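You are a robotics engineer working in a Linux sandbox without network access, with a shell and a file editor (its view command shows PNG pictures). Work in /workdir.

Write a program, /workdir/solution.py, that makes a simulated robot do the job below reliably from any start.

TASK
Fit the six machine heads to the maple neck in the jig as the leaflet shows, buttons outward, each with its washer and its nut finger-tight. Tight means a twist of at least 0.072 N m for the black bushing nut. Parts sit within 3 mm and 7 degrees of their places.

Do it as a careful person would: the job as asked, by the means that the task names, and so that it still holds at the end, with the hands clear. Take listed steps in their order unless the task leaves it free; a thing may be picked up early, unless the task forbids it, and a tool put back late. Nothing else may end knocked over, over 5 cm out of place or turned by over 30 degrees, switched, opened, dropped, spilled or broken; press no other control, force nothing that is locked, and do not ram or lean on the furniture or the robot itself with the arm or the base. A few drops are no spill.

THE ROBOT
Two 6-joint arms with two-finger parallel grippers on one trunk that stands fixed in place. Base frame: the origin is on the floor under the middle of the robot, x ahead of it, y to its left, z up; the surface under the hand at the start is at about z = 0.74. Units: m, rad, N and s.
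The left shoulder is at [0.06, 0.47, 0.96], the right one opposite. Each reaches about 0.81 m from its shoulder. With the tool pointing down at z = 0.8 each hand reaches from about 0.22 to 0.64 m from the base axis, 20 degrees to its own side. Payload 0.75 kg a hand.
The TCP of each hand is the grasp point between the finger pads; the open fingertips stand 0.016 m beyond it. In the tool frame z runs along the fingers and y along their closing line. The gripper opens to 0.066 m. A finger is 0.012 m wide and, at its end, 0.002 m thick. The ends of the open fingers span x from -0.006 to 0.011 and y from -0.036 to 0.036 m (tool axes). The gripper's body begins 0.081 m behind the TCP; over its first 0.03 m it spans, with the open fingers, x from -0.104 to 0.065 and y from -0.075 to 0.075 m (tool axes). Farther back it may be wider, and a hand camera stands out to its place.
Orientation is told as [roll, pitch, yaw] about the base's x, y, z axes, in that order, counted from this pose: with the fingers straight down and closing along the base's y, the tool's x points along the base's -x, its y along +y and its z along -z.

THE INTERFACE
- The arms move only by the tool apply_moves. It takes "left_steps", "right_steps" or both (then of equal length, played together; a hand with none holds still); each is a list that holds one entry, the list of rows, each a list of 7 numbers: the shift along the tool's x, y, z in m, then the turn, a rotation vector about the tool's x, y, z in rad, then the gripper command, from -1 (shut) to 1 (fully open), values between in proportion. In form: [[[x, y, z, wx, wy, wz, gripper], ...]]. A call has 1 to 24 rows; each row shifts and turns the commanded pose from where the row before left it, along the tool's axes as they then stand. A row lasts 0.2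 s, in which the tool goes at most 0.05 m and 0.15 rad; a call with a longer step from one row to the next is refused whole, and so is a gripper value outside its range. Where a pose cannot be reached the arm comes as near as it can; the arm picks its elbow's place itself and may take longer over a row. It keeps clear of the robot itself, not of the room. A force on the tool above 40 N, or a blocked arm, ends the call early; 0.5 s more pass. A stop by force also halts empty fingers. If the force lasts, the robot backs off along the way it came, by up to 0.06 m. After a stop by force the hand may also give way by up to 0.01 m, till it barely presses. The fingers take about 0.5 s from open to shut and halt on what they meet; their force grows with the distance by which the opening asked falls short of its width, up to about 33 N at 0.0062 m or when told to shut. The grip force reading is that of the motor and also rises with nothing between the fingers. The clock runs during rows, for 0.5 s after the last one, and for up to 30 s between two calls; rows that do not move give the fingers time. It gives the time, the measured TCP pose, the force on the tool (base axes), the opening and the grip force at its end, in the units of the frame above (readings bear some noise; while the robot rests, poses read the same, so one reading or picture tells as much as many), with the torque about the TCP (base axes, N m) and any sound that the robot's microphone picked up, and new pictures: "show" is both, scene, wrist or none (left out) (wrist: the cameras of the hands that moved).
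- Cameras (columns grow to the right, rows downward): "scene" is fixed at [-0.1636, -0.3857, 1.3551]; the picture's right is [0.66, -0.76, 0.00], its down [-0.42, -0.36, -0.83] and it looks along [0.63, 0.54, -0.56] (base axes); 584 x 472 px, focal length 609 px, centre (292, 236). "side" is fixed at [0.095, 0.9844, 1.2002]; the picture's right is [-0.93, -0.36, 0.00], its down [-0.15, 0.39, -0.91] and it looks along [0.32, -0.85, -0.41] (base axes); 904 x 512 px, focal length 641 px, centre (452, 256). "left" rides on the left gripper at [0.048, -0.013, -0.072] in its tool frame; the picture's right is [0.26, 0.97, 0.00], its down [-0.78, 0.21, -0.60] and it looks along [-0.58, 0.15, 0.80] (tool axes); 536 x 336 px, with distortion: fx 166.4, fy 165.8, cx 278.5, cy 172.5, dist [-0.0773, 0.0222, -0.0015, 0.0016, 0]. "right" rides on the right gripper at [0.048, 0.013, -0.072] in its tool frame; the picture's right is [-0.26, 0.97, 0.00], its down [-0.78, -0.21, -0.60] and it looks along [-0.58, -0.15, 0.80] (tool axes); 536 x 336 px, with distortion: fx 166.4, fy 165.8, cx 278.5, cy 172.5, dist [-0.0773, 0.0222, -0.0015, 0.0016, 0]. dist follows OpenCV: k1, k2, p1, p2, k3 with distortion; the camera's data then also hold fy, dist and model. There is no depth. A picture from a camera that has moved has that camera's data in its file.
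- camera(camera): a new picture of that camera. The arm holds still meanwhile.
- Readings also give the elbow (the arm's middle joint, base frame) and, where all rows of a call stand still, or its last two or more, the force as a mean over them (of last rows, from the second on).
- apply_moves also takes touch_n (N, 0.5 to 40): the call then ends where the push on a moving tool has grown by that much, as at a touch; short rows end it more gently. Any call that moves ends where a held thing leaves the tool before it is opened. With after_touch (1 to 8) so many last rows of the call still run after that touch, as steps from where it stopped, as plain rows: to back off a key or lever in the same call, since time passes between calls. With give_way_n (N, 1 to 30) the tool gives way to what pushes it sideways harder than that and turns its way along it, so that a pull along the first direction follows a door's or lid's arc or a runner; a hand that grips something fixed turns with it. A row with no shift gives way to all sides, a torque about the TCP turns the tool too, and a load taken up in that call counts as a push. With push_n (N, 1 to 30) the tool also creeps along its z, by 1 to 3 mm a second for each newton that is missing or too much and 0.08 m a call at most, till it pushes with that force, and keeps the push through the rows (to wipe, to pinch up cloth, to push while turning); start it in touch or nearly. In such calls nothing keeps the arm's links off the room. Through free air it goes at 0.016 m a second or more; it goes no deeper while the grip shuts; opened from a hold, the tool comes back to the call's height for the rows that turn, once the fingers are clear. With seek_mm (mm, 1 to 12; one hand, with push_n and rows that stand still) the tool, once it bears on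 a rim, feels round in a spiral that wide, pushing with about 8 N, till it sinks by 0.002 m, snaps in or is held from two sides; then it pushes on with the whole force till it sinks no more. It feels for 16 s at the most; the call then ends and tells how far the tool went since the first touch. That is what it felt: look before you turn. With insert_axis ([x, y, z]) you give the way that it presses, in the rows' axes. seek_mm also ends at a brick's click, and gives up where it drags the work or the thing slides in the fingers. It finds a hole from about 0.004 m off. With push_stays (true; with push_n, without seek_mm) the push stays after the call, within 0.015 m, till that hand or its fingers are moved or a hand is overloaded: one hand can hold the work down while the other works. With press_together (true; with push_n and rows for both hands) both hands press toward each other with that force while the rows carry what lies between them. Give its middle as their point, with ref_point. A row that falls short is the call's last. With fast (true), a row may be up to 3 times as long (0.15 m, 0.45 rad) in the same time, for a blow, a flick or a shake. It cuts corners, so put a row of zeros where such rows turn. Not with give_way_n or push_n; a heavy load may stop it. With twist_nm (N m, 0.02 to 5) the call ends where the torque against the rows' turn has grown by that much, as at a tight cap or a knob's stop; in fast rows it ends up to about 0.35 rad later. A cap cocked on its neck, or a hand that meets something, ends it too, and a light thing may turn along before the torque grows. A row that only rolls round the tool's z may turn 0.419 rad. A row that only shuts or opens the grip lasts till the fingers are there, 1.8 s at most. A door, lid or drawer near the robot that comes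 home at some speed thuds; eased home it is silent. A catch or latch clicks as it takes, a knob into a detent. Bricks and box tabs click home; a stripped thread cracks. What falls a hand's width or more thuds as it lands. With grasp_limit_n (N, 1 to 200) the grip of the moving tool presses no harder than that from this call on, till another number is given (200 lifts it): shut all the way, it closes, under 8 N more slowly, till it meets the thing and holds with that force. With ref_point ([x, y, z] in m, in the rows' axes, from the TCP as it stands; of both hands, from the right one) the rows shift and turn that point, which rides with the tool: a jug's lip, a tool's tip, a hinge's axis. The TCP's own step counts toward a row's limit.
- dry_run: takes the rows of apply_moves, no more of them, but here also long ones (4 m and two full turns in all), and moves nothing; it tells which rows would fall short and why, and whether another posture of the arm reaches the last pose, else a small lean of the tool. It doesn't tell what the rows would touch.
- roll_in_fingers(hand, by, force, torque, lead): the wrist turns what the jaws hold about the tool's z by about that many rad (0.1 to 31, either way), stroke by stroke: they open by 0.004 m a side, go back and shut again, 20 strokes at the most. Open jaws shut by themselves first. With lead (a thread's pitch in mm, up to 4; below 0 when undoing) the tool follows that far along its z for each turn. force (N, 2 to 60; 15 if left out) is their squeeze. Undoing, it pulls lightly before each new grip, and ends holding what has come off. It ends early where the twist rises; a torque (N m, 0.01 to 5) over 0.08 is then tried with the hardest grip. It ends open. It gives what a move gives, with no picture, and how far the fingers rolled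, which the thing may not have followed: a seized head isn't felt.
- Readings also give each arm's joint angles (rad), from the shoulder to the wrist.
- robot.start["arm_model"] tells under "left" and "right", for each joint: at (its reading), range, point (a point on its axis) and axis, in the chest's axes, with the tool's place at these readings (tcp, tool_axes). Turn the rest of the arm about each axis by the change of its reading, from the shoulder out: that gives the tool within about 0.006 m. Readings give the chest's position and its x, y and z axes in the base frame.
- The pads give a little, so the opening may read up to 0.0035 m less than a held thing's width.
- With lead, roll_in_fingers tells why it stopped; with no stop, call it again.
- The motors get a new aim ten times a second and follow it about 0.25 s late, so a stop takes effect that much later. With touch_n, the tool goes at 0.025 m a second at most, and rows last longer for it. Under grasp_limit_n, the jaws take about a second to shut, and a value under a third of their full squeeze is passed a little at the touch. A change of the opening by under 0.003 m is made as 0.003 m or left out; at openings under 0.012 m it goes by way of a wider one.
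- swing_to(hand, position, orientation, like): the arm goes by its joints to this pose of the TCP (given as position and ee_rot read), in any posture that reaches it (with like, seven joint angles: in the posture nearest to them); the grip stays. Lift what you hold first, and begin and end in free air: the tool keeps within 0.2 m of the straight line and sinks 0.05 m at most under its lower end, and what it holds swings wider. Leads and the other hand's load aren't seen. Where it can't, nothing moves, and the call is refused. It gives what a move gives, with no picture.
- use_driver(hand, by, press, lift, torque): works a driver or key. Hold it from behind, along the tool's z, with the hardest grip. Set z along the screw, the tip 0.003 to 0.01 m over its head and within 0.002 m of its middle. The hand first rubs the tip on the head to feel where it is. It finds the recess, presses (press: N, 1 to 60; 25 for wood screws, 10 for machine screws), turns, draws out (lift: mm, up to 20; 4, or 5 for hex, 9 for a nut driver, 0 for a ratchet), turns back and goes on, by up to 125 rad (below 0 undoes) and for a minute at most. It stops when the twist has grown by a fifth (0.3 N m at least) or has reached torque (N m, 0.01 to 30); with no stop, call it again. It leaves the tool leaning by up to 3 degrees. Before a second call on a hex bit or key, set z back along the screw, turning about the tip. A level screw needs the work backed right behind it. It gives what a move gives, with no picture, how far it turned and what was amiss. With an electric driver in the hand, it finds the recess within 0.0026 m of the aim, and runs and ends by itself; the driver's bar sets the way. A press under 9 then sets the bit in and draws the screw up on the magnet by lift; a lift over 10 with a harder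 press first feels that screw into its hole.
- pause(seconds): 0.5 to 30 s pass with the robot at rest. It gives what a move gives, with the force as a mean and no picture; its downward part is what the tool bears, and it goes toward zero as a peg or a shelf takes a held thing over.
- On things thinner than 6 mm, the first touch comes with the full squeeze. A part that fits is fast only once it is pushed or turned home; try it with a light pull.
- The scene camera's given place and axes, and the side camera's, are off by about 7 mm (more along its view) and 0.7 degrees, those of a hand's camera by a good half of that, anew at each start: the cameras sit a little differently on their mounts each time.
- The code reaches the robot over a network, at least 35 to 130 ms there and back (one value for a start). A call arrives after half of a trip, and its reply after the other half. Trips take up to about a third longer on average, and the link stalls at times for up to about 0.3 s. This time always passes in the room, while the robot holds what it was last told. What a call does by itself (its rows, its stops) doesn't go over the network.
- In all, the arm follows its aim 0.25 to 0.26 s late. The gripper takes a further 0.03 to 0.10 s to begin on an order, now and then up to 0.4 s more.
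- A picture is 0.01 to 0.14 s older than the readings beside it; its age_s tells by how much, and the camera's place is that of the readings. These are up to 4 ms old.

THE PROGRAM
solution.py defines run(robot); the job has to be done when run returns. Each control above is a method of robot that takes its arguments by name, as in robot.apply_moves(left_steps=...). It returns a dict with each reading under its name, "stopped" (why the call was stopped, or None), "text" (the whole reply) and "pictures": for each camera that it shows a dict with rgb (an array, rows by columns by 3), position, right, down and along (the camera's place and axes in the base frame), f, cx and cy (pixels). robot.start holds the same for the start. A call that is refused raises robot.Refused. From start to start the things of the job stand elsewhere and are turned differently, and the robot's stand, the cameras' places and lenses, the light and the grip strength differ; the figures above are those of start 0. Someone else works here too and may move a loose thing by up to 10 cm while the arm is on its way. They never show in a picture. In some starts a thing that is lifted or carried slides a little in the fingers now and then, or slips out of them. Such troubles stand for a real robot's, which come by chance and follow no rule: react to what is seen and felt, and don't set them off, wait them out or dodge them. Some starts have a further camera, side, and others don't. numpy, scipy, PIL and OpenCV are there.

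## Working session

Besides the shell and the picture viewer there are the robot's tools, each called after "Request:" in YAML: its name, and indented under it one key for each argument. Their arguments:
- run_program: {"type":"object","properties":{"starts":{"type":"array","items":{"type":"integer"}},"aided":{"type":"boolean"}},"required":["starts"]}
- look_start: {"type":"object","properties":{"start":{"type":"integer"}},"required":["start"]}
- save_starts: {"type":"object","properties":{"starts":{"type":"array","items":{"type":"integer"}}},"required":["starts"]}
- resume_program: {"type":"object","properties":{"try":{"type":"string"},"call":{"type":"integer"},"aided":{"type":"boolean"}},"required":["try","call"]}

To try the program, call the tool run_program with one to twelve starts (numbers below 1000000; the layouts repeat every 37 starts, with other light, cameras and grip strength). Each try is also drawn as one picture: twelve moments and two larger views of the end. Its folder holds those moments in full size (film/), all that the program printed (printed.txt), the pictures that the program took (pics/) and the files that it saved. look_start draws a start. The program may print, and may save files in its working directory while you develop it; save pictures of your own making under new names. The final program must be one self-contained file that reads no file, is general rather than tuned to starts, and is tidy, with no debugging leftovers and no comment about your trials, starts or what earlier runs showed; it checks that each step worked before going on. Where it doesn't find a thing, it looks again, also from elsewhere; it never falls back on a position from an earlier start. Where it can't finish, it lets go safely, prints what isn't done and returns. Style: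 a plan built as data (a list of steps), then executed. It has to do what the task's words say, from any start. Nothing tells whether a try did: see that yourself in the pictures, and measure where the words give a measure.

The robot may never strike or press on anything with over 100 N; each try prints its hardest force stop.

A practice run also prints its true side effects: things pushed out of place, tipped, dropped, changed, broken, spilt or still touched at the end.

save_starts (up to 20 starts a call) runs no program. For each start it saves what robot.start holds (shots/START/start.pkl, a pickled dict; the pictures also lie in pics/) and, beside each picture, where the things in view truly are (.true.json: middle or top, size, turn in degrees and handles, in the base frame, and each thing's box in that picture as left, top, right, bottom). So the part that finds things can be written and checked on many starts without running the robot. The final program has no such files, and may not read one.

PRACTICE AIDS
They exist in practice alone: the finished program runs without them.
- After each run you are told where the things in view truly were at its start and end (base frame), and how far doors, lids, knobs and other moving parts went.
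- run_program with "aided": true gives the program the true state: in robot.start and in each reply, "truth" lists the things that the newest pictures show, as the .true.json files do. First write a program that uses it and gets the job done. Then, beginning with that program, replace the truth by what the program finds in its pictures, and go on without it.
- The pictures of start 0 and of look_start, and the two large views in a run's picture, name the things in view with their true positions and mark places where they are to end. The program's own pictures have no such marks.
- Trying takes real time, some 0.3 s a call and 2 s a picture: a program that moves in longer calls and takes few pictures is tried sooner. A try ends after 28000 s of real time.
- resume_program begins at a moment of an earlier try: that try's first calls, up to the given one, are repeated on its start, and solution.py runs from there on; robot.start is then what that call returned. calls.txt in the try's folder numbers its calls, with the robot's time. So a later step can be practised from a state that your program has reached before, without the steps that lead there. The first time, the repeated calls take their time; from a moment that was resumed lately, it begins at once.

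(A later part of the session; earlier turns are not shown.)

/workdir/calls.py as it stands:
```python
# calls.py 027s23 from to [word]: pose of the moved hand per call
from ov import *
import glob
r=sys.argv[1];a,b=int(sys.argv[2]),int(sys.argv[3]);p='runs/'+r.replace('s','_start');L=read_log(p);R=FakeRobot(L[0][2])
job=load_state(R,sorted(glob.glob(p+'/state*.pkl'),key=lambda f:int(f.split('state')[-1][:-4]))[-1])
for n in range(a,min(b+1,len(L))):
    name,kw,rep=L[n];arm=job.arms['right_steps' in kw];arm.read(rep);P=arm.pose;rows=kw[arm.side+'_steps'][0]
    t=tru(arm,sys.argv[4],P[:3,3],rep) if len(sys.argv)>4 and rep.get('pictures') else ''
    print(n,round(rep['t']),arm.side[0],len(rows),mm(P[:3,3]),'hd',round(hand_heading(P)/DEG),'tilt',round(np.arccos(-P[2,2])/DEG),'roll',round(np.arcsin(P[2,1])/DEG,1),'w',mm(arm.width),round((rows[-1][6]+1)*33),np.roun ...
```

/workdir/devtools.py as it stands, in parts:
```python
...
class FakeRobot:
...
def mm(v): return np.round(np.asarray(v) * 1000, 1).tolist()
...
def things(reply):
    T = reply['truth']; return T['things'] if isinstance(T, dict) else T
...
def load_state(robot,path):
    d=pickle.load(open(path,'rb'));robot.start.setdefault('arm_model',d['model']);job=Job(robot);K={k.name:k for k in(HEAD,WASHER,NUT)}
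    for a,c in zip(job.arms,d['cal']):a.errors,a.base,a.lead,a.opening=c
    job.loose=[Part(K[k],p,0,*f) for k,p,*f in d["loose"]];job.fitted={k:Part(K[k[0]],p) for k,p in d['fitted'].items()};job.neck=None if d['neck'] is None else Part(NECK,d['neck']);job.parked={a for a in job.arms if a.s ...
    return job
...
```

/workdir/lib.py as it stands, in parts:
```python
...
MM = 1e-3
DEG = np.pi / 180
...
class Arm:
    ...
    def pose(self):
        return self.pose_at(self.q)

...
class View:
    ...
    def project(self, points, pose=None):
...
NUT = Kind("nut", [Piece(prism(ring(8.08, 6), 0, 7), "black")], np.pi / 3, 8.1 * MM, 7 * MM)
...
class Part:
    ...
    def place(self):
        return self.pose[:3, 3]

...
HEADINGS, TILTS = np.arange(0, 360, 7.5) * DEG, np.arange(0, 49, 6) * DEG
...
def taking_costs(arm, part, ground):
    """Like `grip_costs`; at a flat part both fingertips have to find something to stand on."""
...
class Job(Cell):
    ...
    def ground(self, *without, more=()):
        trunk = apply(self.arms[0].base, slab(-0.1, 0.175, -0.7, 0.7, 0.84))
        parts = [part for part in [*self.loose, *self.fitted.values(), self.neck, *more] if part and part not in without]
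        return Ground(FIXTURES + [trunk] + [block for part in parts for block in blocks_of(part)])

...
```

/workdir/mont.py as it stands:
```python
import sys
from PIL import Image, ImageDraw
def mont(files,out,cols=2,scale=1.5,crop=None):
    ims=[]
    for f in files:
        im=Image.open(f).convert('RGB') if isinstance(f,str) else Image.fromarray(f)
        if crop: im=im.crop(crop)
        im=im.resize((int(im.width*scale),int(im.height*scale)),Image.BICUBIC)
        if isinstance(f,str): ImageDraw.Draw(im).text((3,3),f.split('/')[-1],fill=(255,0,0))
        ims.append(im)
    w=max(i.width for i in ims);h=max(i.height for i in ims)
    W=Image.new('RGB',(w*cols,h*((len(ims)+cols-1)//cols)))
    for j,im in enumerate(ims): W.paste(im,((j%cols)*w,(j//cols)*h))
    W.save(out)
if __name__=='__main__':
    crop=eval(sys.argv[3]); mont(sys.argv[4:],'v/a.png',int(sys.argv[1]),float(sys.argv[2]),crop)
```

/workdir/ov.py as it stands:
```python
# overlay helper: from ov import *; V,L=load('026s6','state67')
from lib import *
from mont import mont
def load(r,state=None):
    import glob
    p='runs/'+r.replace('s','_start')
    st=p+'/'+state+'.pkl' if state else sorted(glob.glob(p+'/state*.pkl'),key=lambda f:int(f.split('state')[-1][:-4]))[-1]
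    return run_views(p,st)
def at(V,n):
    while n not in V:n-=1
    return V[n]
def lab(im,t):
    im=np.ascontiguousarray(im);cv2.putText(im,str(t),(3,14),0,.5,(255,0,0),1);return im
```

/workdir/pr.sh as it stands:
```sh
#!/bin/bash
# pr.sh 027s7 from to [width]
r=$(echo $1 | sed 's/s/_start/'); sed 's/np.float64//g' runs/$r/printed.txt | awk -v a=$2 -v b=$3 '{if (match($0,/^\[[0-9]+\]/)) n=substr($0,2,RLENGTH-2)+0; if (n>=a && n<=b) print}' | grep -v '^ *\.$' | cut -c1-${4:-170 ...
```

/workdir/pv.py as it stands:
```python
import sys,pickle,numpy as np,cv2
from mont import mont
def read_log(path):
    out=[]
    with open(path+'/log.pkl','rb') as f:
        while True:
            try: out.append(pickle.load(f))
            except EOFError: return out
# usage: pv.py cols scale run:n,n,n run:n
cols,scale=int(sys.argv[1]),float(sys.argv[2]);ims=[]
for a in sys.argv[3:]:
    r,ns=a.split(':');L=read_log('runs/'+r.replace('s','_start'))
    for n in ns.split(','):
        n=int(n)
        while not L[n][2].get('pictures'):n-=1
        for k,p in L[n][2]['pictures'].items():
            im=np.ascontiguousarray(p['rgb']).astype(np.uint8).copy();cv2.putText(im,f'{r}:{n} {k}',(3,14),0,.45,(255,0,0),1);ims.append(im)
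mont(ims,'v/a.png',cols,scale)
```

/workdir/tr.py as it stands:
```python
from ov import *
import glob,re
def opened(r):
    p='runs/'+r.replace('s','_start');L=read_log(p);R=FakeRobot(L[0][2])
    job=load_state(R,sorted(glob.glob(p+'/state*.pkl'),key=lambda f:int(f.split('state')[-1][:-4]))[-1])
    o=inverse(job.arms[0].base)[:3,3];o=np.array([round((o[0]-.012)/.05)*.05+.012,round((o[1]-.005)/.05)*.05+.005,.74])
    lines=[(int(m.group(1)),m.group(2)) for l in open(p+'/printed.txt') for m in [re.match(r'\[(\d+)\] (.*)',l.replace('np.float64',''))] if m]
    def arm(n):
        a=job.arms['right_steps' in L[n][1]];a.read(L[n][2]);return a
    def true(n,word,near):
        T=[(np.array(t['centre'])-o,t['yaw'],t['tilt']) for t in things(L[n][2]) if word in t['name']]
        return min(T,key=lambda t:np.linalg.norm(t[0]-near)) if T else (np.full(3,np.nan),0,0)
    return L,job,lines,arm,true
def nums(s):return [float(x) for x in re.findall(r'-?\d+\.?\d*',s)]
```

```bash
cd /workdir; grep -n "^[a-z].*: " runs/028_start25/printed.txt | cut -c1-160 | head -40; ./pr.sh 028s25 0 2000 220 | grep -E "survey|looked round|LOST|carry (nut|washer)" | cut -c1-220 | head -60
```

```text
133:fit washer 1: the fingers missed the washer
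146:fit washer 1: the fingers missed the washer
179:fit washer 3: the washer is not where it was
215:fit washer 5: the left arm was stopped on its way: stopped in row 3 (left hand): the held thing left the tool; the commanded pose is now the measured one
423:start nut 5: no nut is found within reach
456:start nut 6: no nut is found within reach
461:start nut 6: no nut is found within reach
465:start nut 6: no nut is found within reach
470:start nut 6: no nut is found within reach
473:start nut 6: no nut is found within reach
476:start nut 6: no nut is found within reach
479:start nut 6: no nut is found within reach
482:start nut 6: no nut is found within reach
[39] survey [0, 0, 0] []
[312] carry washer 1.8 right 30 15 22 [-83.4, -12.7, -0.2] [22.0, -42.0, 38.0]
[342] looked round [-83.2, -12.7, -0.0] [0, 0, 0] [('nut', [-115.4, -103.7, 0.0], (1.0), ''), ('sher', [-150.1, 61.8, -0.4], (1.0), ''), ('sher', [-92.3, 50.0, -0.6], (1.0), ''), ('sher', [-119.8, -5.8, -0.2], (1.0), '')
[342] carry washer 1.7 right 30 38 0 [-119.8, -5.8, -0.2] [22.0, -42.0, 38.0]
[368] looked round [-119.4, -4.9, -0.0] [0, 0, 0] [('nut', [-115.2, -103.9, -0.1], (1.0), ''), ('sher', [-150.1, 61.8, -0.8], (1.0), ''), ('sher', [-92.2, 50.1, -0.5], (1.0), ''), ('sher', [-178.6, -72.6, -0.3], (1.0), '
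[368] carry washer 1.8 right 30 38 0 [-92.2, 50.1, -0.5] [22.0, -42.0, 38.0]
[424] carry washer 2.5 left 36 188 128 [-193.4, 85.4, -0.0] [22.0, 0.0, 38.0]
[453] carry washer 1.7 left 24 278 45 [-109.6, 155.1, -1.1] [22.0, 42.0, 38.0]
[458] looked round [-109.6, 155.1, 0.0] [0, 0, 0] [('nut', [-62.3, 261.7, -0.0], (1.0), ''), ('nut', [-108.3, 226.8, 0.2], (1.0), ''), ('sher', [-162.6, 213.5, -1.0], (1.0), ''), ('sher', [-150.4, 61.9, -0.1], (1.0), '')
[458] carry washer 1.8 left 24 270 52 [-162.6, 213.5, -1.0] [22.0, 42.0, 38.0]
[504] carry washer 1.9 right 24 7 38 [-144.5, -18.4, -0.1] [-22.0, -42.0, 38.0]
[542] carry washer 3.8 left 24 352 -38 [-150.4, 61.9, -0.1] [-22.0, 0.0, 38.0]
[558] LOST washer [-72.9, -2.5, 77.4] ([-22.9, -43.9, 39.5], 23.0, 0)
[568] looked round [-72.9, -2.5, 77.4] [0, 0, 0] [('nut', [-115.3, -103.7, 0.0], (1.0), ''), ('sher', [-103.9, 13.8, -0.3], (1.0), '')]
[568] carry washer 1.1 left 24 308 7 [-103.9, 13.8, -0.3] [-22.0, 0.0, 38.0]
[600] carry washer 6.6 right 6 180 -128 [-178.5, -72.1, 0.1] [-130.0, -15.0, 0.0]
[623] carry washer 0.7 left 18 308 7 [-131.8, -15.9, 0.0] [-22.0, 42.0, 38.0]
[671] carry nut 3.6 right 36 352 75 [-76.4, -140.8, -0.2] [22.0, -42.0, 40.0]
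[955] carry nut 4.2 left 36 52 -82 [-108.3, 226.8, 0.2] [22.0, 0.0, 40.0]
[1287] carry nut 3.3 left 30 7 -15 [-62.3, 261.7, -0.0] [22.0, 42.0, 40.0]
[1397] carry nut 2.2 right 24 345 90 [-115.3, -103.7, 0.0] [-22.0, -42.0, 40.0]
[1515] survey [0, 0, 1] []
[1532] survey [0, 0, 0] [('nut', [55.4, 93.3, -0.4], (0.78), '')]
[1532] carry nut 2.8 left 30 210 135 [-187.0, 252.5, -0.4] [-22.0, 0.0, 40.0]
[1656] survey [0, 0, 1] []
[1673] survey [0, 0, 0] []
[1688] survey [0, 0, 0] [('nut', [55.6, 93.0, -0.5], (0.79), '')]
[1704] survey [0, 0, 1] []
[1721] survey [0, 0, 0] [('nut', [55.5, 93.2, -0.2], (0.81), '')]
```

```bash
cd /workdir; ./pr.sh 028s25 0 45 220 | tail -8; ./pr.sh 028s25 1480 1560 200 | head -40;  ./pr.sh 028s25 1635 1760 200 | head -30; python3 - <<'E'
from tr import *
L,job,lines,arm,true=opened('028s25')
print([(p.kind.name,mm(p.place),round(p.quality,2)) for p in load_state(FakeRobot(L[0][2]),'runs/028_start25/state39.pkl').loose if p.kind is NUT])
E
```

```text
[27] == find the parts 103 real 81
[39] neck [120.0, -32.0, 0.0] [120.0, -28.5, -0.1, -3.7, 1.0, -11.2] 0.98
[39] survey [0, 0, 0] []
[39] == make room round the jig 150 real 246
[39] == keep the neck off the plate 150 real 251
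[39] == seat machine head 1 150 real 251
[39] carry machine head 2.6 left 36 387 -72 [-186.2, 304.8, -0.2] [22.0, 0.0, 12.0]
[42]   hover [0.1, -0.3, -0.0] 0.84 0.88 ([-177.5, 320.9, 22.8], -18.0, 0)
[1482]   1.50 0 60 [-0.8, -0.3, 0.1] [-0.8, -0.3, 0.1] [-0.7, -0.4, 0.1] [13.2] [13.2] 0.01  ([-23.9, -43.9, 47.5], -135.0, 0)
[1486]   1.66 0 60 [-1.2, 0.3, 0.5] [-1.2, 0.3, 0.5] [0.0, -0.1, 0.7] [13.2] [13.2] 0.04  ([-23.9, -43.9, 47.5], 166.0, 0)
[1490]   1.83 0 60 [-0.2, -1.2, -0.1] [-0.2, -1.2, -0.1] [-1.3, -0.5, -0.0] [13.2] [13.2] 0.08  ([-23.9, -43.9, 47.5], 106.0, 0)
[1494]   2.00 0 60 [-1.2, -0.4, 0.8] [-1.2, -0.4, 0.8] [-0.8, -0.4, 1.1] [13.2] [13.2] 0.01  ([-23.9, -43.9, 47.5], 46.0, 0)
[1497]   on post nut [-0.0, -0.7, 43.8] 13 0.76 ([-23.9, -43.9, 47.5], 46.0, 0)
[1497]   on post nut [-1.0, -0.7, 45.2] 13 0.72 ([-23.9, -43.9, 47.5], 46.0, 0)
[1497] == start nut 5 2612 real 3396
start nut 5: no nut is found within reach
[1497] == recover 2612 real 3397
[1497] == start nut 5 2612 real 3397
[1515] survey [0, 0, 1] []
[1532] survey [0, 0, 0] [('nut', [55.4, 93.3, -0.4], (0.78), '')]
[1532] carry nut 2.8 left 30 210 135 [-187.0, 252.5, -0.4] [-22.0, 0.0, 40.0]
[1534]   hover [0.0, -0.3, -0.0] 0.96 1.0 ([21.4, 39.4, 47.5], 23.0, 0)
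[1539]   touch [0.4, -0.5, 0.2] [ 0.3 -3.4 -0.5]
[1539]   near [0.6, 0.2, -0.0] 0.87
[1540]   gripped 13.2 [4.6, -0.5, 0.4] [5.1, -1.4, 0.2]
[1545]   in hand [-0.3, 0.0, -0.0] [ 0.  0. -1.] 0.78 13.2 [-23.3, 0.6, 73.1] ([-23.9, -43.9, 47.5], 46.0, 0)
[1553]   over [-0.8, 1.4, 50.5] [ 0.1  0.2 -0.5] ([-23.9, -43.9, 47.5], 46.0, 0)
[1556]   centred [-0.2, 0.2, 54.2] [0.4 1.7 0.9] 13.2 ([-23.9, -43.9, 47.5], 47.0, 0)
[1559]   down [0.5, -0.8, 47.0] [ 0.6 -2.8  0.1] 13.2 ([-23.9, -43.9, 47.5], 47.0, 0)
[1560]   stirred [0.2, -0.8, 46.2] [ 0.  -2.9 -0.1] 13.2 ([-23.9, -43.9, 47.5], 47.0, 0)
[1637]   2.00 0 60 [-0.4, 2.4, -3.5] [-1.0, 0.6, -1.3] [-0.6, 0.9, -1.5] [13.2] [13.2] 0.05  ([-23.9, -43.9, 47.5], 47.0, 0)
[1640]   on post nut [0.2, -0.1, 44.0] -13 0.85 ([-23.9, -43.9, 47.5], 47.0, 0)
[1640]   on post nut [-0.2, 0.7, 45.0] 46 0.78 ([-23.9, -43.9, 47.5], 47.0, 0)
[1640] == start nut 6 2961 real 3839
start nut 6: no nut is found within reach
[1640] == recover 2961 real 3840
[1640] == start nut 6 2961 real 3840
[1656] survey [0, 0, 1] []
[1673] survey [0, 0, 0] []
start nut 6: no nut is found within reach
[1673] == recover 3108 real 4002
[1673] == start nut 6 3108 real 4002
[1688] survey [0, 0, 0] [('nut', [55.6, 93.0, -0.5], (0.79), '')]
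start nut 6: no nut is found within reach
[1688] == recover 3195 real 4088
[1688] == start nut 6 3195 real 4088
[1704] survey [0, 0, 1] []
[1721] survey [0, 0, 0] [('nut', [55.5, 93.2, -0.2], (0.81), '')]
start nut 6: no nut is found within reach
[1721] == recover 3358 real 4257
[1721] == start nut 6 3358 real 4257
start nut 6: no nut is found within reach
[1721] == recover 3358 real 4257
[1721] == start nut 6 3358 real 4257
start nut 6: no nut is found within reach
[1721] == recover 3358 real 4257
[1721] == start nut 6 3358 real 4257
start nut 6: no nut is found within reach
[1721] == recover 3358 real 4257
[1721] == start nut 6 3358 real 4257
[('nut', [-76.2, -140.6, 0.1], 0), ('nut', [-61.6, 262.2, -0.5], 0), ('nut', [-115.2, -104.1, 0.3], 0), ('nut', [55.2, 92.5, -0.5], 0), ('nut', [-107.7, 227.3, -0.4], 0), ('nut', [-186.4, 252.3, -0.1], 0)]
```

```bash
cd /workdir; ls runs/028_start25/*.pkl | tr '\n' ' ' | sed 's/runs.028_start25.//g'; cat > t78.py <<'E'
from tr import *
import glob
L,job,lines,arm,true=opened('028s25')
for f in sorted(glob.glob('runs/028_start25/state*.pkl'),key=lambda f:int(f.split('state')[-1][:-4]))[2:]:
    j=load_state(FakeRobot(L[0][2]),f);print(f.split('/')[-1],[tuple(mm(p.place[:2])) for p in j.loose if p.kind is NUT]) if f.split('state')[-1][:-4] in '39 312 342 368 458 568 671 1497'.split() else 0
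j=load_state(FakeRobot(L[0][2]),'runs/028_start25/state39.pkl')
p=[p for p in j.loose if p.place[0]>0][0]
print([mm(a.root) for a in j.arms],mm(p.place),p.yaw/DEG)
for name,g in (('now',j.ground(p)),('no neck',j.ground(p,j.neck))):
  for a in j.arms:
    c=taking_costs(a,p,g);i,k=np.unravel_index(c.argmin(),c.shape);print(name,a.side,c.min(),TILTS[i]/DEG,HEADINGS[k]/DEG)
E
python3 t78.py; python3 pv.py 1 1.5 028s25:1520 >/dev/null; ls runs/028_start25 | grep -v pkl | head
```

```text
log.pkl state119.pkl state1287.pkl state1319.pkl state1397.pkl state1438.pkl state149.pkl state1497.pkl state1562.pkl state1640.pkl state1673.pkl state1688.pkl state1721.pkl state1725.pkl state178.pkl state220.pkl state248.pkl state269.pkl state27.pkl state307.pkl state312.pkl state342.pkl state368.pkl state39.pkl state424.pkl state453.pkl state458.pkl state504.pkl state542.pkl state558.pkl state568.pkl state6.pkl state600.pkl state671.pkl state68.pkl state711.pkl state955.pkl state990.pkl views1515.pkl views1532.pkl views1656.pkl views1673.pkl views1688.pkl views1704.pkl views1721.pkl views39.pkl state39.pkl [(-76.2, -140.6), (-61.6, 262.2), (-115.2, -104.1), (55.2, 92.5), (-107.7, 227.3), (-186.4, 252.3)]
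state312.pkl [(-76.2, -140.6), (-61.6, 262.2), (-115.2, -104.1), (55.2, 92.5), (-107.7, 227.3), (-186.4, 252.3)]
state342.pkl [(-115.4, -103.7), (-76.4, -140.6), (-61.6, 262.2), (55.2, 92.5), (-107.7, 227.3), (-186.4, 252.3)]
state368.pkl [(-76.3, -140.8), (-115.2, -103.9), (-61.6, 262.2), (55.2, 92.5), (-107.7, 227.3), (-186.4, 252.3)]
state458.pkl [(-62.3, 261.7), (-108.3, 226.8), (61.9, 22.5), (-76.3, -140.8), (-115.2, -103.9), (55.2, 92.5)]
state568.pkl [(-115.3, -103.7), (-76.4, -140.8), (-62.3, 261.7), (-108.3, 226.8), (61.9, 22.5), (55.2, 92.5)]
state671.pkl [(-115.3, -103.7), (-76.4, -140.8), (-62.3, 261.7), (-108.3, 226.8), (61.9, 22.5), (55.2, 92.5)]
state1497.pkl [(61.9, 22.5), (55.2, 92.5)]
[[-495.8, 466.6, 219.5], [-511.5, -473.3, 219.5]] [55.2, 92.5, -0.5] 37.03896731493115
now left inf 0.0 0.0
now right inf 0.0 0.0
no neck left inf 0.0 0.0
no neck right inf 0.0 0.0
calls.txt
film
film.png
pics
printed.txt
solution.py
```

View /workdir/shots/25/pics/000_scene.png

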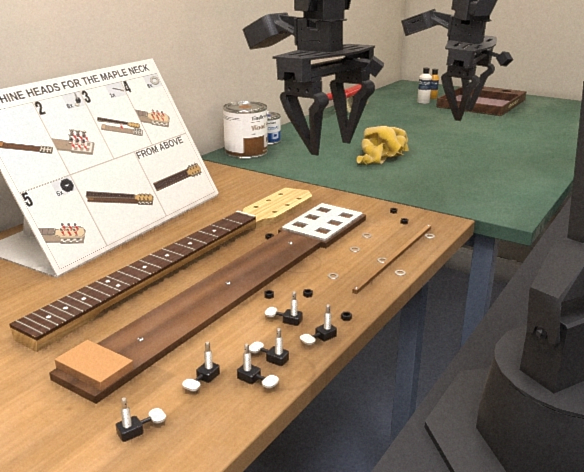

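```bash
cd /workdir; ./pr.sh 028s7 268 340 190 | head -70
```

```text
[269]   gripped 7.7 [2.7, -0.9, 16.2] [3.2, -0.6, 15.7]
[270]   in hand [-0.3, -0.0, -0.2] [ 0.  1. -0.] 0.84 7.7 [-129.8, 313.6, 13.1] ([-127.9, 301.9, 36.8], -166.0, 0)
[272]   in hand [0.0, -0.0, -0.2] [-0. -0.  0.] 0.92 7.7 [-101.7, 88.2, 38.9] ([-118.0, 88.9, 62.8], 105.0, 1)
[275]   touch [0.8, -0.4, -0.5] [-0.2 -5.2 -3.7]
[276]   touch [0.8, -0.4, -0.5] [ 0.2 -5.9 -2.5]
[279] carry machine head 1.9 right 30 -308 -15 [-99.4, 89.9, -0.0] [-22.0, -42.0, 12.0]
[284]   hover [-0.2, 0.4, -0.0] 0.85 0.89 ([-116.0, 89.9, 22.8], 106.0, 0)
[289]   gripped 7.6 [9.3, 0.7, 16.6] [9.0, 0.6, 16.2]
[290]   in hand [0.2, -0.1, -0.1] [ 1.  2. -0.] 0.87 7.6 [-97.9, 90.2, 16.5] ([-115.0, 89.9, 40.8], 105.0, 0)
[292]   at seat [-22.1, -42.2, 12.3] 0.7 [0.1, -0.2, 0.1] 7.6 ([-38.1, -42.1, 67.8], 89.0, 3)
[297]     [-0.0, 0.2, 6.6, 0.2, -0.2, -0.0] [-0.2  3.5  0.5] ([-40.1, -39.1, 42.8], 89.0, 2)
[298]     [-1.0, -0.4, 3.0, -0.1, 0.2, -0.1] [-0.1 -1.7 -0.8] ([-39.1, -38.1, 38.8], 89.0, 3)
[299]     [-0.9, -1.0, 0.2, -0.1, 0.5, 0.2] [ 0.2 -1.6 -1.2] ([-39.1, -38.1, 35.8], 89.0, 3)
[300]     [-0.2, -0.2, -0.2, -0.1, 0.1, -0.2] [-0.2 -0.4  0.6] ([-40.1, -39.1, 35.8], 89.0, 3)
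[308]   shows machine head [22.0, 0.0] 0.8 ([37.0, 3.8, 34.8], -91.0, 0)
[308]   shows machine head [-22.0, 42.0] 0.8 ([-39.0, 45.9, 34.8], 90.0, 0)
[308]   shows machine head [-22.0, 0.0] 0.81 ([-39.0, 3.9, 34.8], 89.0, 0)
[308]   shows machine head [-22.0, -42.0] 0.74 ([-39.1, -38.1, 34.8], 89.0, 0)
[308] == refine the calibration 721 real 701
[308] == lay the heel on its rest 721 real 703
[310] neck [128.0, 60.0, 0.0] [127.1, 60.8, -0.3, -4.6, -7.0, 18.9] 0.99
[310] hold 2.02 0.52 0 24
[312] hover [2.0, -0.2, -0.3, 1.1, -0.2, -4.3] 0.99
[316] gripped 0.0 [5.9, -1.8, 11.1]
lay the heel on its rest: the fingers missed the neck
[319] == recover 744 real 718
[319] == keep the neck off the plate 744 real 718
[319] == refine the calibration 744 real 718
[319] == lay the heel on its rest 744 real 719
[321] neck [125.0, 60.0, 0.0] [125.0, 60.5, -0.4, -6.5, -6.4, -56.0] 0.99
lay the heel on its rest: the neck is out of reach
[321] == recover 750 real 724
[321] == keep the neck off the plate 750 real 724
[321] == refine the calibration 750 real 724
[321] == lay the heel on its rest 750 real 724
[322] neck [125.0, 60.0, 0.0] [124.9, 60.6, -0.5, -4.7, -5.9, -55.2] 0.98
lay the heel on its rest: the neck is out of reach
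[322] == recover 753 real 727
[322] == keep the neck off the plate 753 real 727
[322] == refine the calibration 753 real 727
[322] == lay the heel on its rest 753 real 727
[323] neck [125.0, 60.0, 0.0] [124.8, 60.6, -0.8, -5.1, -6.1, -54.6] 1.0
lay the heel on its rest: the neck is out of reach
[323] == recover 755 real 730
[323] == keep the neck off the plate 755 real 730
[323] == refine the calibration 755 real 730
[323] == lay the heel on its rest 755 real 731
[324] neck [125.0, 60.0, 0.0] [125.0, 60.5, -0.4, -5.3, -5.7, -54.6] 0.99
lay the heel on its rest: the neck is out of reach
[324] == recover 757 real 734
[324] == keep the neck off the plate 757 real 734
[324] == refine the calibration 757 real 734
[324] == lay the heel on its rest 757 real 734
[325] neck [125.0, 60.0, 0.0] [125.0, 60.4, -0.4, -6.4, -6.8, -56.2] 1.0
lay the heel on its rest: the neck is out of reach
[325] == recover 760 real 737
[325] == keep the neck off the plate 760 real 737
[325] == refine the calibration 760 real 737
[325] == lay the heel on its rest 760 real 737
[326] neck [125.0, 60.0, 0.0] [125.2, 60.6, -0.5, -5.0, -6.0, -54.0] 0.99
lay the heel on its rest: the neck is out of reach
[326] == recover 762 real 740
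[326] == keep the neck off the plate 762 real 740
[326] == refine the calibration 762 real 740
[326] == lay the heel on its rest 762 real 741
[327] neck [125.0, 60.0, 0.0] [124.7, 60.3, -0.8, -5.5, -5.8, -55.2] 0.99
lay the heel on its rest: the neck is out of reach
[327] == recover 764 real 743
[327] == stand clear 764 real 743
Not done: lay the heel on its rest, lower the neck over the posts, align the neck, fit washer 1, fit washer 2, fit washer 3, fit washer 4, fit washer 5, fit washer 6, start nut 1, tighten nu
```

```bash
cd /workdir; ./pr.sh 028s6 30 60 230 | grep -E "survey|carry"; ./pr.sh 028s6 555 640 200 | head -40
```

```text
[39] survey [0, 0, 0] [('sher', [-165.1, 184.0, 5.8], (0.96), 'leans')]
[39] carry nut 4.9 left 24 338 -15 [-70.1, 56.3, -0.3] [-130.0, 15.0, 0.0]
[59] carry machine head 0.8 right 12 79 -41 [-109.4, -25.6, 0.3] [22.0, 42.0, 12.0]
[555]   touch [-0.8, -1.7, 0.3] [-0.3 -5.8 -3. ]
[555]   pressed 0 45 [-0.8, -1.7, 0.3] [-0.3 -5.8 -3. ] ([-21.9, 5.1, 39.5], -70.0, 0)
[558]   on post washer [-0.3, -1.0, 38.5] -10 0.86 ([-21.9, 5.1, 39.5], -70.0, 0)
[558] == fit washer 6 1097 real 1066
[558] carry washer 10.8 right 24 120 -67 [-165.1, 184.0, 5.8] [-100.0, 90.0, 0.0]
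[560]   hover [-0.8, -6.8, 0.0] 0.76 0.43 ([-166.0, 190.0, 5.5], 88.0, 42)
[566] looked round [-165.1, 184.0, 5.8] [0, 1, 0] [('nut', [-158.3, 253.2, 0.0], (1.0), ''), ('nut', [-69.8, 153.3, -0.9], (0.97), '')]
fit washer 6: the washer is not where it was
[566] == recover 1124 real 1099
[566] == fit washer 6 1124 real 1099
[578] survey [0, 0, 0] [('sher', [-165.1, 183.9, 5.1], (0.95), 'leans')]
[578] carry washer 13.8 right 24 120 -67 [-165.1, 183.9, 5.1] [-100.0, 90.0, 0.0]
[579]   hover [0.2, -5.6, 0.0] 0.78 0.45 ([-166.0, 190.0, 5.5], 88.0, 42)
[585] looked round [-165.1, 183.9, 5.1] [0, 1, 0] [('nut', [-69.6, 153.3, -1.2], (1.0), ''), ('nut', [-158.3, 253.4, -0.0], (1.0), '')]
fit washer 6: the washer is not where it was
[585] == recover 1217 real 1191
[585] == fit washer 6 1217 real 1191
[597] survey [0, 1, 1] []
[610] survey [0, 0, 0] [('sher', [-165.1, 183.6, 4.2], (0.94), 'leans')]
[610] carry washer 17.0 right 24 120 -67 [-165.1, 183.6, 4.2] [-100.0, 90.0, 0.0]
[611]   hover [-0.5, -3.2, -0.0] 0.83 0.46 ([-166.0, 190.0, 5.5], 88.0, 42)
[617] looked round [-165.1, 183.6, 4.2] [0, 1, 0] [('nut', [-69.8, 153.4, -1.0], (1.0), ''), ('nut', [-158.2, 253.2, -0.0], (1.0), '')]
fit washer 6: the washer is not where it was
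[617] == recover 1384 real 1373
[617] == fit washer 6 1384 real 1373
[629] survey [0, 0, 0] [('sher', [-165.0, 183.2, 4.5], (0.95), 'leans')]
[629] carry washer 19.6 right 24 120 -67 [-165.0, 183.2, 4.5] [-100.0, 90.0, 0.0]
[630]   hover [-1.2, -0.4, -0.0] 0.78 0.47 ([-166.0, 190.0, 5.5], 88.0, 42)
[636] looked round [-165.0, 183.2, 4.5] [0, 1, 0] [('nut', [-69.7, 153.3, -1.1], (1.0), ''), ('nut', [-158.4, 253.3, -0.0], (1.0), '')]
fit washer 6: the washer is not where it was
[636] == recover 1474 real 1458
[636] == fit washer 6 1474 real 1458
fit washer 6: no washer is found within reach
[636] == recover 1474 real 1458
[636] == fit washer 6 1474 real 1458
fit washer 6: no washer is found within reach
[636] == recover 1474 real 1458
[636] == fit washer 6 1474 real 1458
fit washer 6: no washer is found within reach
[636] == recover 1474 real 1458
```

```bash
cd /workdir; cat > t79.py <<'E'
# zoom round a place in several calls: t79.py run x y z half n,n,n
from ov import *
r=sys.argv[1];P=np.array([float(x) for x in sys.argv[2:5]])*MM;half=float(sys.argv[5])*MM
V,L=load(r);ims=[]
for n in [int(x) for x in sys.argv[6].split(',')]:
    if n not in V:continue
    v=V[n];c=v.project(P[None])[0];s=max(12,int(half*166/np.linalg.norm(v.pose[:3,3]-P)))
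    rgb=L[n][2]['pictures'][v.arm.side]['rgb'];M=np.array([[130/s,0,130-c[0]*130/s],[0,130/s,130-c[1]*130/s]])
    ims.append(lab(cv2.warpAffine(np.ascontiguousarray(rgb),M,(260,260),flags=cv2.INTER_CUBIC),f'{n} {mm(v.pose[:3,3]-P)}'))
cols=min(4,len(ims))
while len(ims)%cols:ims.append(ims[0]*0)
cv2.imwrite('v/a.png',np.vstack([np.hstack(ims[i:i+cols]) for i in range(0,len(ims),cols)])[...,::-1])
E
python3 t79.py 028s6 -166 190 5 30 560,563,566,579,611,630,33,34,35,36; python3 calls.py 028s7 310 319; python3 - <<'E'
from tr import *
L,job,lines,arm,true=opened('028s6')
p=[p for p in load_state(FakeRobot(L[0][2]),'runs/028_start6/state39.pkl').loose if p.leans][0];print(np.round(p.pose,3),p.floor)
print([t for t in things(L[560][2]) if 'washer' in t['name'] and t['tilt']>10])
E
```

```text
310 725 l 7 [52.6, 146.3, 102.2] hd -32 tilt 36 roll -0.2 w 65.6 66 [-0.4 -1.2  0.5] P   
311 726 l 2 [52.0, 145.9, 113.8] hd -32 tilt 36 roll -0.0 w 65.6 66 [-0.2  3.1  1.4]    
312 732 l 23 [119.0, 581.4, 57.2] hd -89 tilt 25 roll 24.6 w 65.6 66 [ 0.  -1.8 -1.1] P   
313 733 l 5 [122.1, 578.8, 36.8] hd -89 tilt 25 roll 24.6 w 65.7 66 [-0.2 -2.4  0. ]    
314 735 l 4 [128.1, 579.2, 37.7] hd -89 tilt 26 roll 26.0 w 65.5 66 [  0.3 -10.7  -4.1]    
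315 738 l 14 [130.8, 579.5, 37.7] hd -89 tilt 27 roll 27.0 w 65.5 66 [  0.  -15.5  -7.5]    
316 739 l 1 [127.2, 578.9, 22.7] hd -89 tilt 26 roll 25.9 w 0.0 0 [  0.2 -10.9  -5.2]    
317 740 l 1 [127.3, 578.9, 22.7] hd -89 tilt 26 roll 25.8 w 0.0 0 [ 0.3 -6.9 -3.7]    
318 742 l 1 [127.7, 579.1, 23.5] hd -89 tilt 26 roll 25.9 w 66.0 66 [ 0.  -0.4  0.7]    
319 744 l 5 [125.4, 579.4, 88.0] hd -89 tilt 25 roll 24.8 w 66.0 66 [-0.2  3.4  1.6]    
[[ 0.9  0.2 -0.4 -0.2]
 [ 0.   0.9  0.5  0.2]
 [ 0.5 -0.4  0.8  0. ]
 [ 0.   0.   0.   1. ]] 0.0
[{'name': 'steel washer', 'centre': [0.345, 0.089, 0.746], 'size': [0.018, 0.018, 0.002], 'yaw': 88.0, 'tilt': 42, 'foot_top_z': [0.738, 0.755]}]
```

View /workdir/v/a.png

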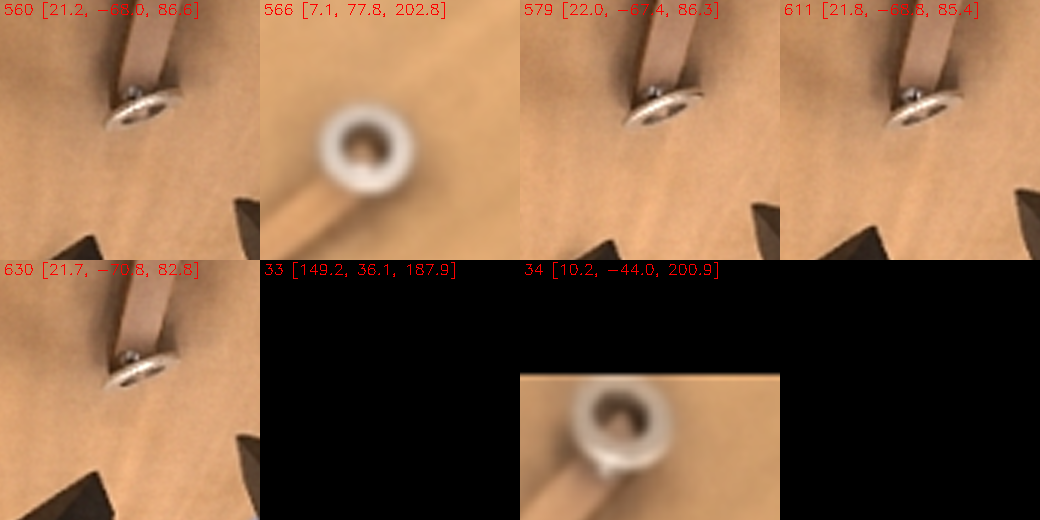

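```bash
cd /workdir; cat src/d_partsneck.py | head -48; grep -h "hold " runs/028_start*/printed.txt | wc -l; for s in 3 6 7 9 17 22 23 25 27 36; do echo -n "s$s: "; grep -hE "\] (hold|gripped) " runs/028_start$s/printed.txt | sed 's/^\[[0-9]*\] //' | tr '\n' ';'; echo; done
python3 - <<'E'
import json,glob,numpy as np
for s in range(37):
    T={}
    for f in glob.glob(f'shots/{s}/pics/*.true.json'):
        d=json.load(open(f));d=d if isinstance(d,list) else d.get('things',d)
        for t in d:T[t['name'],tuple(t['centre'])]=t
    if s==0:print(sorted({k[0] for k in T}))
    break
E
```

```text
# ------------------------------------------------------------------------------------------------ the neck

HEADSTOCK = np.array([[-21.5, 103], [-24, 82], [-37, 62], [-36.5, -70], [-12, -92], [36.5, -78], [37, 62], [24, 82], [21.5, 103]])
FRETBOARD = np.array([[-27.5, 570], [-21, 106], [21, 106], [27.5, 570]])
DOTS = np.array([[0, 753 - 648 * 1.0297 / 2 ** (fret / 12)] for fret in (3, 5, 7, 9, 15, 17, 19)])
HOLES = np.array([[x, y] for x in (22, -22) for y in (-42, 0, 42)])
HEADSTOCK_TOP, FRETBOARD_TOP = 14 * MM, 26 * MM
NECK = Kind("neck", [Piece(prism(HEADSTOCK[2:7], 0, 14)), Piece(prism(HEADSTOCK[[0, 1, 2, 6, 7, 8]], 0, 14))]
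            + [Piece(prism([[x, y + more] for x in (-27, 27) for more in (0, 47.2)], 0, 28)) for y in np.arange(99, 560, 47.2)], 2 * np.pi, 0.33, 28 * MM)


def border(corners, spacing):
    """Points along a polygon that runs counter-clockwise, with their outward normals."""
    points, normals = [], []
    for a, b in zip(corners, corners[1:]):
        count = max(1, int(np.linalg.norm(b - a) / spacing))
        points += [a + (b - a) * share for share in (np.arange(count) + 0.5) / count]
        normals += [unit(np.array([b[1] - a[1], a[0] - b[0], 0]))] * count
    return prism(points, 0), np.array(normals)


@functools.cache
def neck_edges():
    def circles(centres, radius, way):
        points = prism([centre + offset for centre in centres for offset in ring(radius, 12)], 0)
        return points, np.tile(prism(ring(way / MM, 12), 0), (len(centres), 1))

    return [("maple", HEADSTOCK_TOP, HEADSTOCK_TOP, *circles(HOLES, 5.0, -1)),
            ("white", FRETBOARD_TOP, FRETBOARD_TOP, *circles(DOTS, 3.0, 1)),
            ("mirror", HEADSTOCK_TOP, HEADSTOCK_TOP, *border(HEADSTOCK[1:8], 6)),
            ("black", FRETBOARD_TOP, FRETBOARD_TOP - 6 * MM, *border(FRETBOARD[[2, 3, 0, 1]], 9))]


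def neck_outlines(view, _, pose, hidden_by=(), reach=1.0):
    """Like `outlines`, up to `reach` along the neck. On the posts, its holes and the fretboard's sides do not show."""
    threaded = np.hypot(*pose[:2, 3]) < 0.02 and pose[2, 3] + HEADSTOCK_TOP < POST_TOP + 2 * MM
    for tone, top, bottom, points, outward in neck_edges()[slice(1, 3) if threaded else slice(4)]:
        outward, rays = outward @ pose[:3, :3].T, view.pose[:3, 3] - apply(pose, points)
        points = points + np.where(np.sum(outward * rays, 1) > 0, bottom, top)[:, None] * UP
        shown = view.sees(apply(pose, points)) & (points[:, 1] < reach) & (rays[:, 2] / np.sum(rays ** 2, 1) > 1.6)
        if shown.any():
            yield tone, points[shown], *view.across(apply(pose, points[shown]), np.cross(outward[shown], pose[:3, 2]), outward[shown])


def headstock_pattern(local):
    """How bright the headstock, its holes and the fretboard's start look at these places."""
22
s3: hold 0.15 0.44 0 0;gripped 49.6 [-1.4, 0.4, -3.2];hold 0.36 0.17 20 0;gripped 43.3 [-0.7, 0.2, -2.7];
s6: hold 0.26 0.52 0 3;gripped 54.0 [0.2, -0.3, -0.4];hold 0.33 0.17 20 0;gripped 42.6 [0.2, 2.4, -4.5];
s7: hold 2.02 0.52 0 24;gripped 0.0 [5.9, -1.8, 11.1];
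s9: hold 0.93 0.52 0 15;gripped 54.1 [1.6, -0.0, 1.9];hold 0.36 0.17 20 0;gripped 43.8 [-0.4, 0.9, -1.1];hold 0.16 0.4 0 0;gripped 48.4 [-1.1, -1.6, -2.0];
s17: hold 0.53 0.52 0 9;gripped 52.9 [0.3, -2.3, -1.7];hold 0.41 0.17 20 0;gripped 43.9 [0.8, 1.8, -1.9];
s22: hold 0.16 0.44 0 0;gripped 49.7 [-1.3, -0.4, -3.0];hold 0.38 0.17 20 0;gripped 42.2 [-2.4, 1.3, -5.0];hold 0.15 0.4 0 0;gripped 49.2 [0.0, -1.4, -1.0];
s23: hold 0.68 0.52 0 12;gripped 53.7 [0.6, -0.4, 1.0];hold 0.58 0.17 30 3;gripped 42.7 [-0.3, 1.5, -4.8];
s25: hold 0.62 0.52 0 9;gripped 53.1 [1.3, -0.0, -1.0];hold 0.35 0.17 20 0;gripped 43.8 [-0.0, 1.3, -1.7];
s27: hold 0.78 0.52 0 12;gripped 53.6 [0.4, -1.0, 0.2];hold 0.36 0.17 20 0;gripped 42.4 [0.2, 1.1, -4.5];hold 0.15 0.4 0 0;gripped 50.2 [0.9, -0.9, 0.6];
s36: hold 0.75 0.52 0 12;gripped 53.6 [-0.3, 1.4, -1.0];hold 0.37 0.17 20 0;gripped 43.2 [1.0, 1.3, -2.6];
['black bushing nut', 'black machine head', 'maple guitar neck', 'steel washer']
```

```bash
cd /workdir; cat > t80.py <<'E'
import json,glob,numpy as np,pickle
from lib import *
for s in range(37):
    T={}
    for f in glob.glob(f'shots/{s}/pics/*.true.json'):
        d=json.load(open(f));d=d if isinstance(d,list) else d.get('things',d)
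        for t in d:T[t['name'],tuple(t['centre'])]=t
    st=pickle.load(open(f'shots/{s}/start.pkl','rb'));sh=np.array(st['arm_model']['left']['point'][1])+st['chest position']
    n=[t for t in T.values() if 'neck' in t['name']][0]
    small=np.array([t['centre'] for t in T.values() if 'neck' not in t['name']])
    print(s,'neck',n['centre'][:2],n['yaw'],'dx',round(n['centre'][0]-sh[0],3),'n',len(small),'max x of small',np.round(np.sort(small[:,0])[-2:]-n['centre'][0],3),[ (t['name'][-4:],t['tilt']) for t in T.values() if t['tilt']>5])
E
python3 t80.py
```

```text
0 neck [0.592, 0.18] -90.0 dx 0.532 n 15 max x of small [-0.2 -0.2] []
1 neck [0.6, 0.222] -91.0 dx 0.54 n 15 max x of small [-0.2 -0.2] []
2 neck [0.598, 0.178] -89.0 dx 0.538 n 15 max x of small [-0.2 -0.2] []
3 neck [0.575, 0.27] -91.0 dx 0.515 n 15 max x of small [-0.2 -0.1] []
4 neck [0.635, 0.08] -90.0 dx 0.575 n 15 max x of small [-0.2 -0.2] []
5 neck [0.636, 0.128] -91.0 dx 0.576 n 15 max x of small [-0.2 -0.1] []
6 neck [0.651, 0.089] -90.0 dx 0.591 n 15 max x of small [-0.2 -0.2] [('sher', 42)]
7 neck [0.734, 0.256] -89.0 dx 0.674 n 15 max x of small [-0.2 -0.2] []
8 neck [0.589, 0.118] -88.0 dx 0.529 n 15 max x of small [-0.2 -0.2] []
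9 neck [0.684, 0.269] -90.0 dx 0.624 n 15 max x of small [-0.2 -0.2] []
10 neck [0.531, 0.169] -92.0 dx 0.471 n 15 max x of small [-0.2 -0.1] []
11 neck [0.655, 0.177] -89.0 dx 0.595 n 15 max x of small [-0.2 -0.1] []
12 neck [0.637, 0.219] -86.0 dx 0.577 n 15 max x of small [-0.2 -0.2] []
13 neck [0.597, 0.258] -88.0 dx 0.537 n 15 max x of small [-0.2 -0.1] []
14 neck [0.588, 0.143] -89.0 dx 0.528 n 15 max x of small [-0.2 -0.2] []
15 neck [0.551, 0.174] -90.0 dx 0.491 n 15 max x of small [-0.2 -0.2] []
16 neck [0.592, 0.256] -89.0 dx 0.532 n 15 max x of small [-0.2 -0.2] []
17 neck [0.671, 0.176] -88.0 dx 0.611 n 15 max x of small [-0.2 -0.2] []
18 neck [0.589, 0.158] -86.0 dx 0.529 n 15 max x of small [-0.2 -0.2] []
19 neck [0.642, 0.138] -92.0 dx 0.582 n 15 max x of small [-0.2 -0.2] []
20 neck [0.534, 0.248] -87.0 dx 0.474 n 15 max x of small [-0.2 -0.2] [('sher', 32)]
21 neck [0.606, 0.23] -90.0 dx 0.546 n 15 max x of small [-0.2 -0.2] []
22 neck [0.622, 0.248] -91.0 dx 0.562 n 15 max x of small [-0.2 -0.1] []
23 neck [0.689, 0.128] -89.0 dx 0.629 n 15 max x of small [-0.2 -0.2] []
24 neck [0.538, 0.158] -92.0 dx 0.478 n 15 max x of small [-0.2 -0.1] []
25 neck [0.684, 0.216] -91.0 dx 0.624 n 15 max x of small [-0.2 -0.2] []
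26 neck [0.561, 0.003] -88.0 dx 0.501 n 15 max x of small [-0.2 -0.2] []
27 neck [0.693, 0.229] -89.0 dx 0.633 n 15 max x of small [-0.2 -0.2] []
28 neck [0.6, 0.116] -91.0 dx 0.54 n 15 max x of small [-0.2 -0.1] []
29 neck [0.589, 0.222] -92.0 dx 0.529 n 15 max x of small [-0.2 -0.1] []
30 neck [0.57, 0.095] -88.0 dx 0.51 n 15 max x of small [-0.2 -0.2] []
31 neck [0.626, 0.265] -88.0 dx 0.566 n 15 max x of small [-0.2 -0.2] []
32 neck [0.573, 0.335] -87.0 dx 0.513 n 15 max x of small [-0.2 -0.2] []
33 neck [0.637, 0.102] -87.0 dx 0.577 n 15 max x of small [-0.2 -0.2] []
34 neck [0.589, 0.311] -88.0 dx 0.529 n 15 max x of small [-0.2 -0.2] []
35 neck [0.597, 0.044] -89.0 dx 0.537 n 15 max x of small [-0.2 -0.2] []
36 neck [0.685, 0.206] -90.0 dx 0.625 n 15 max x of small [-0.2 -0.2] []
```

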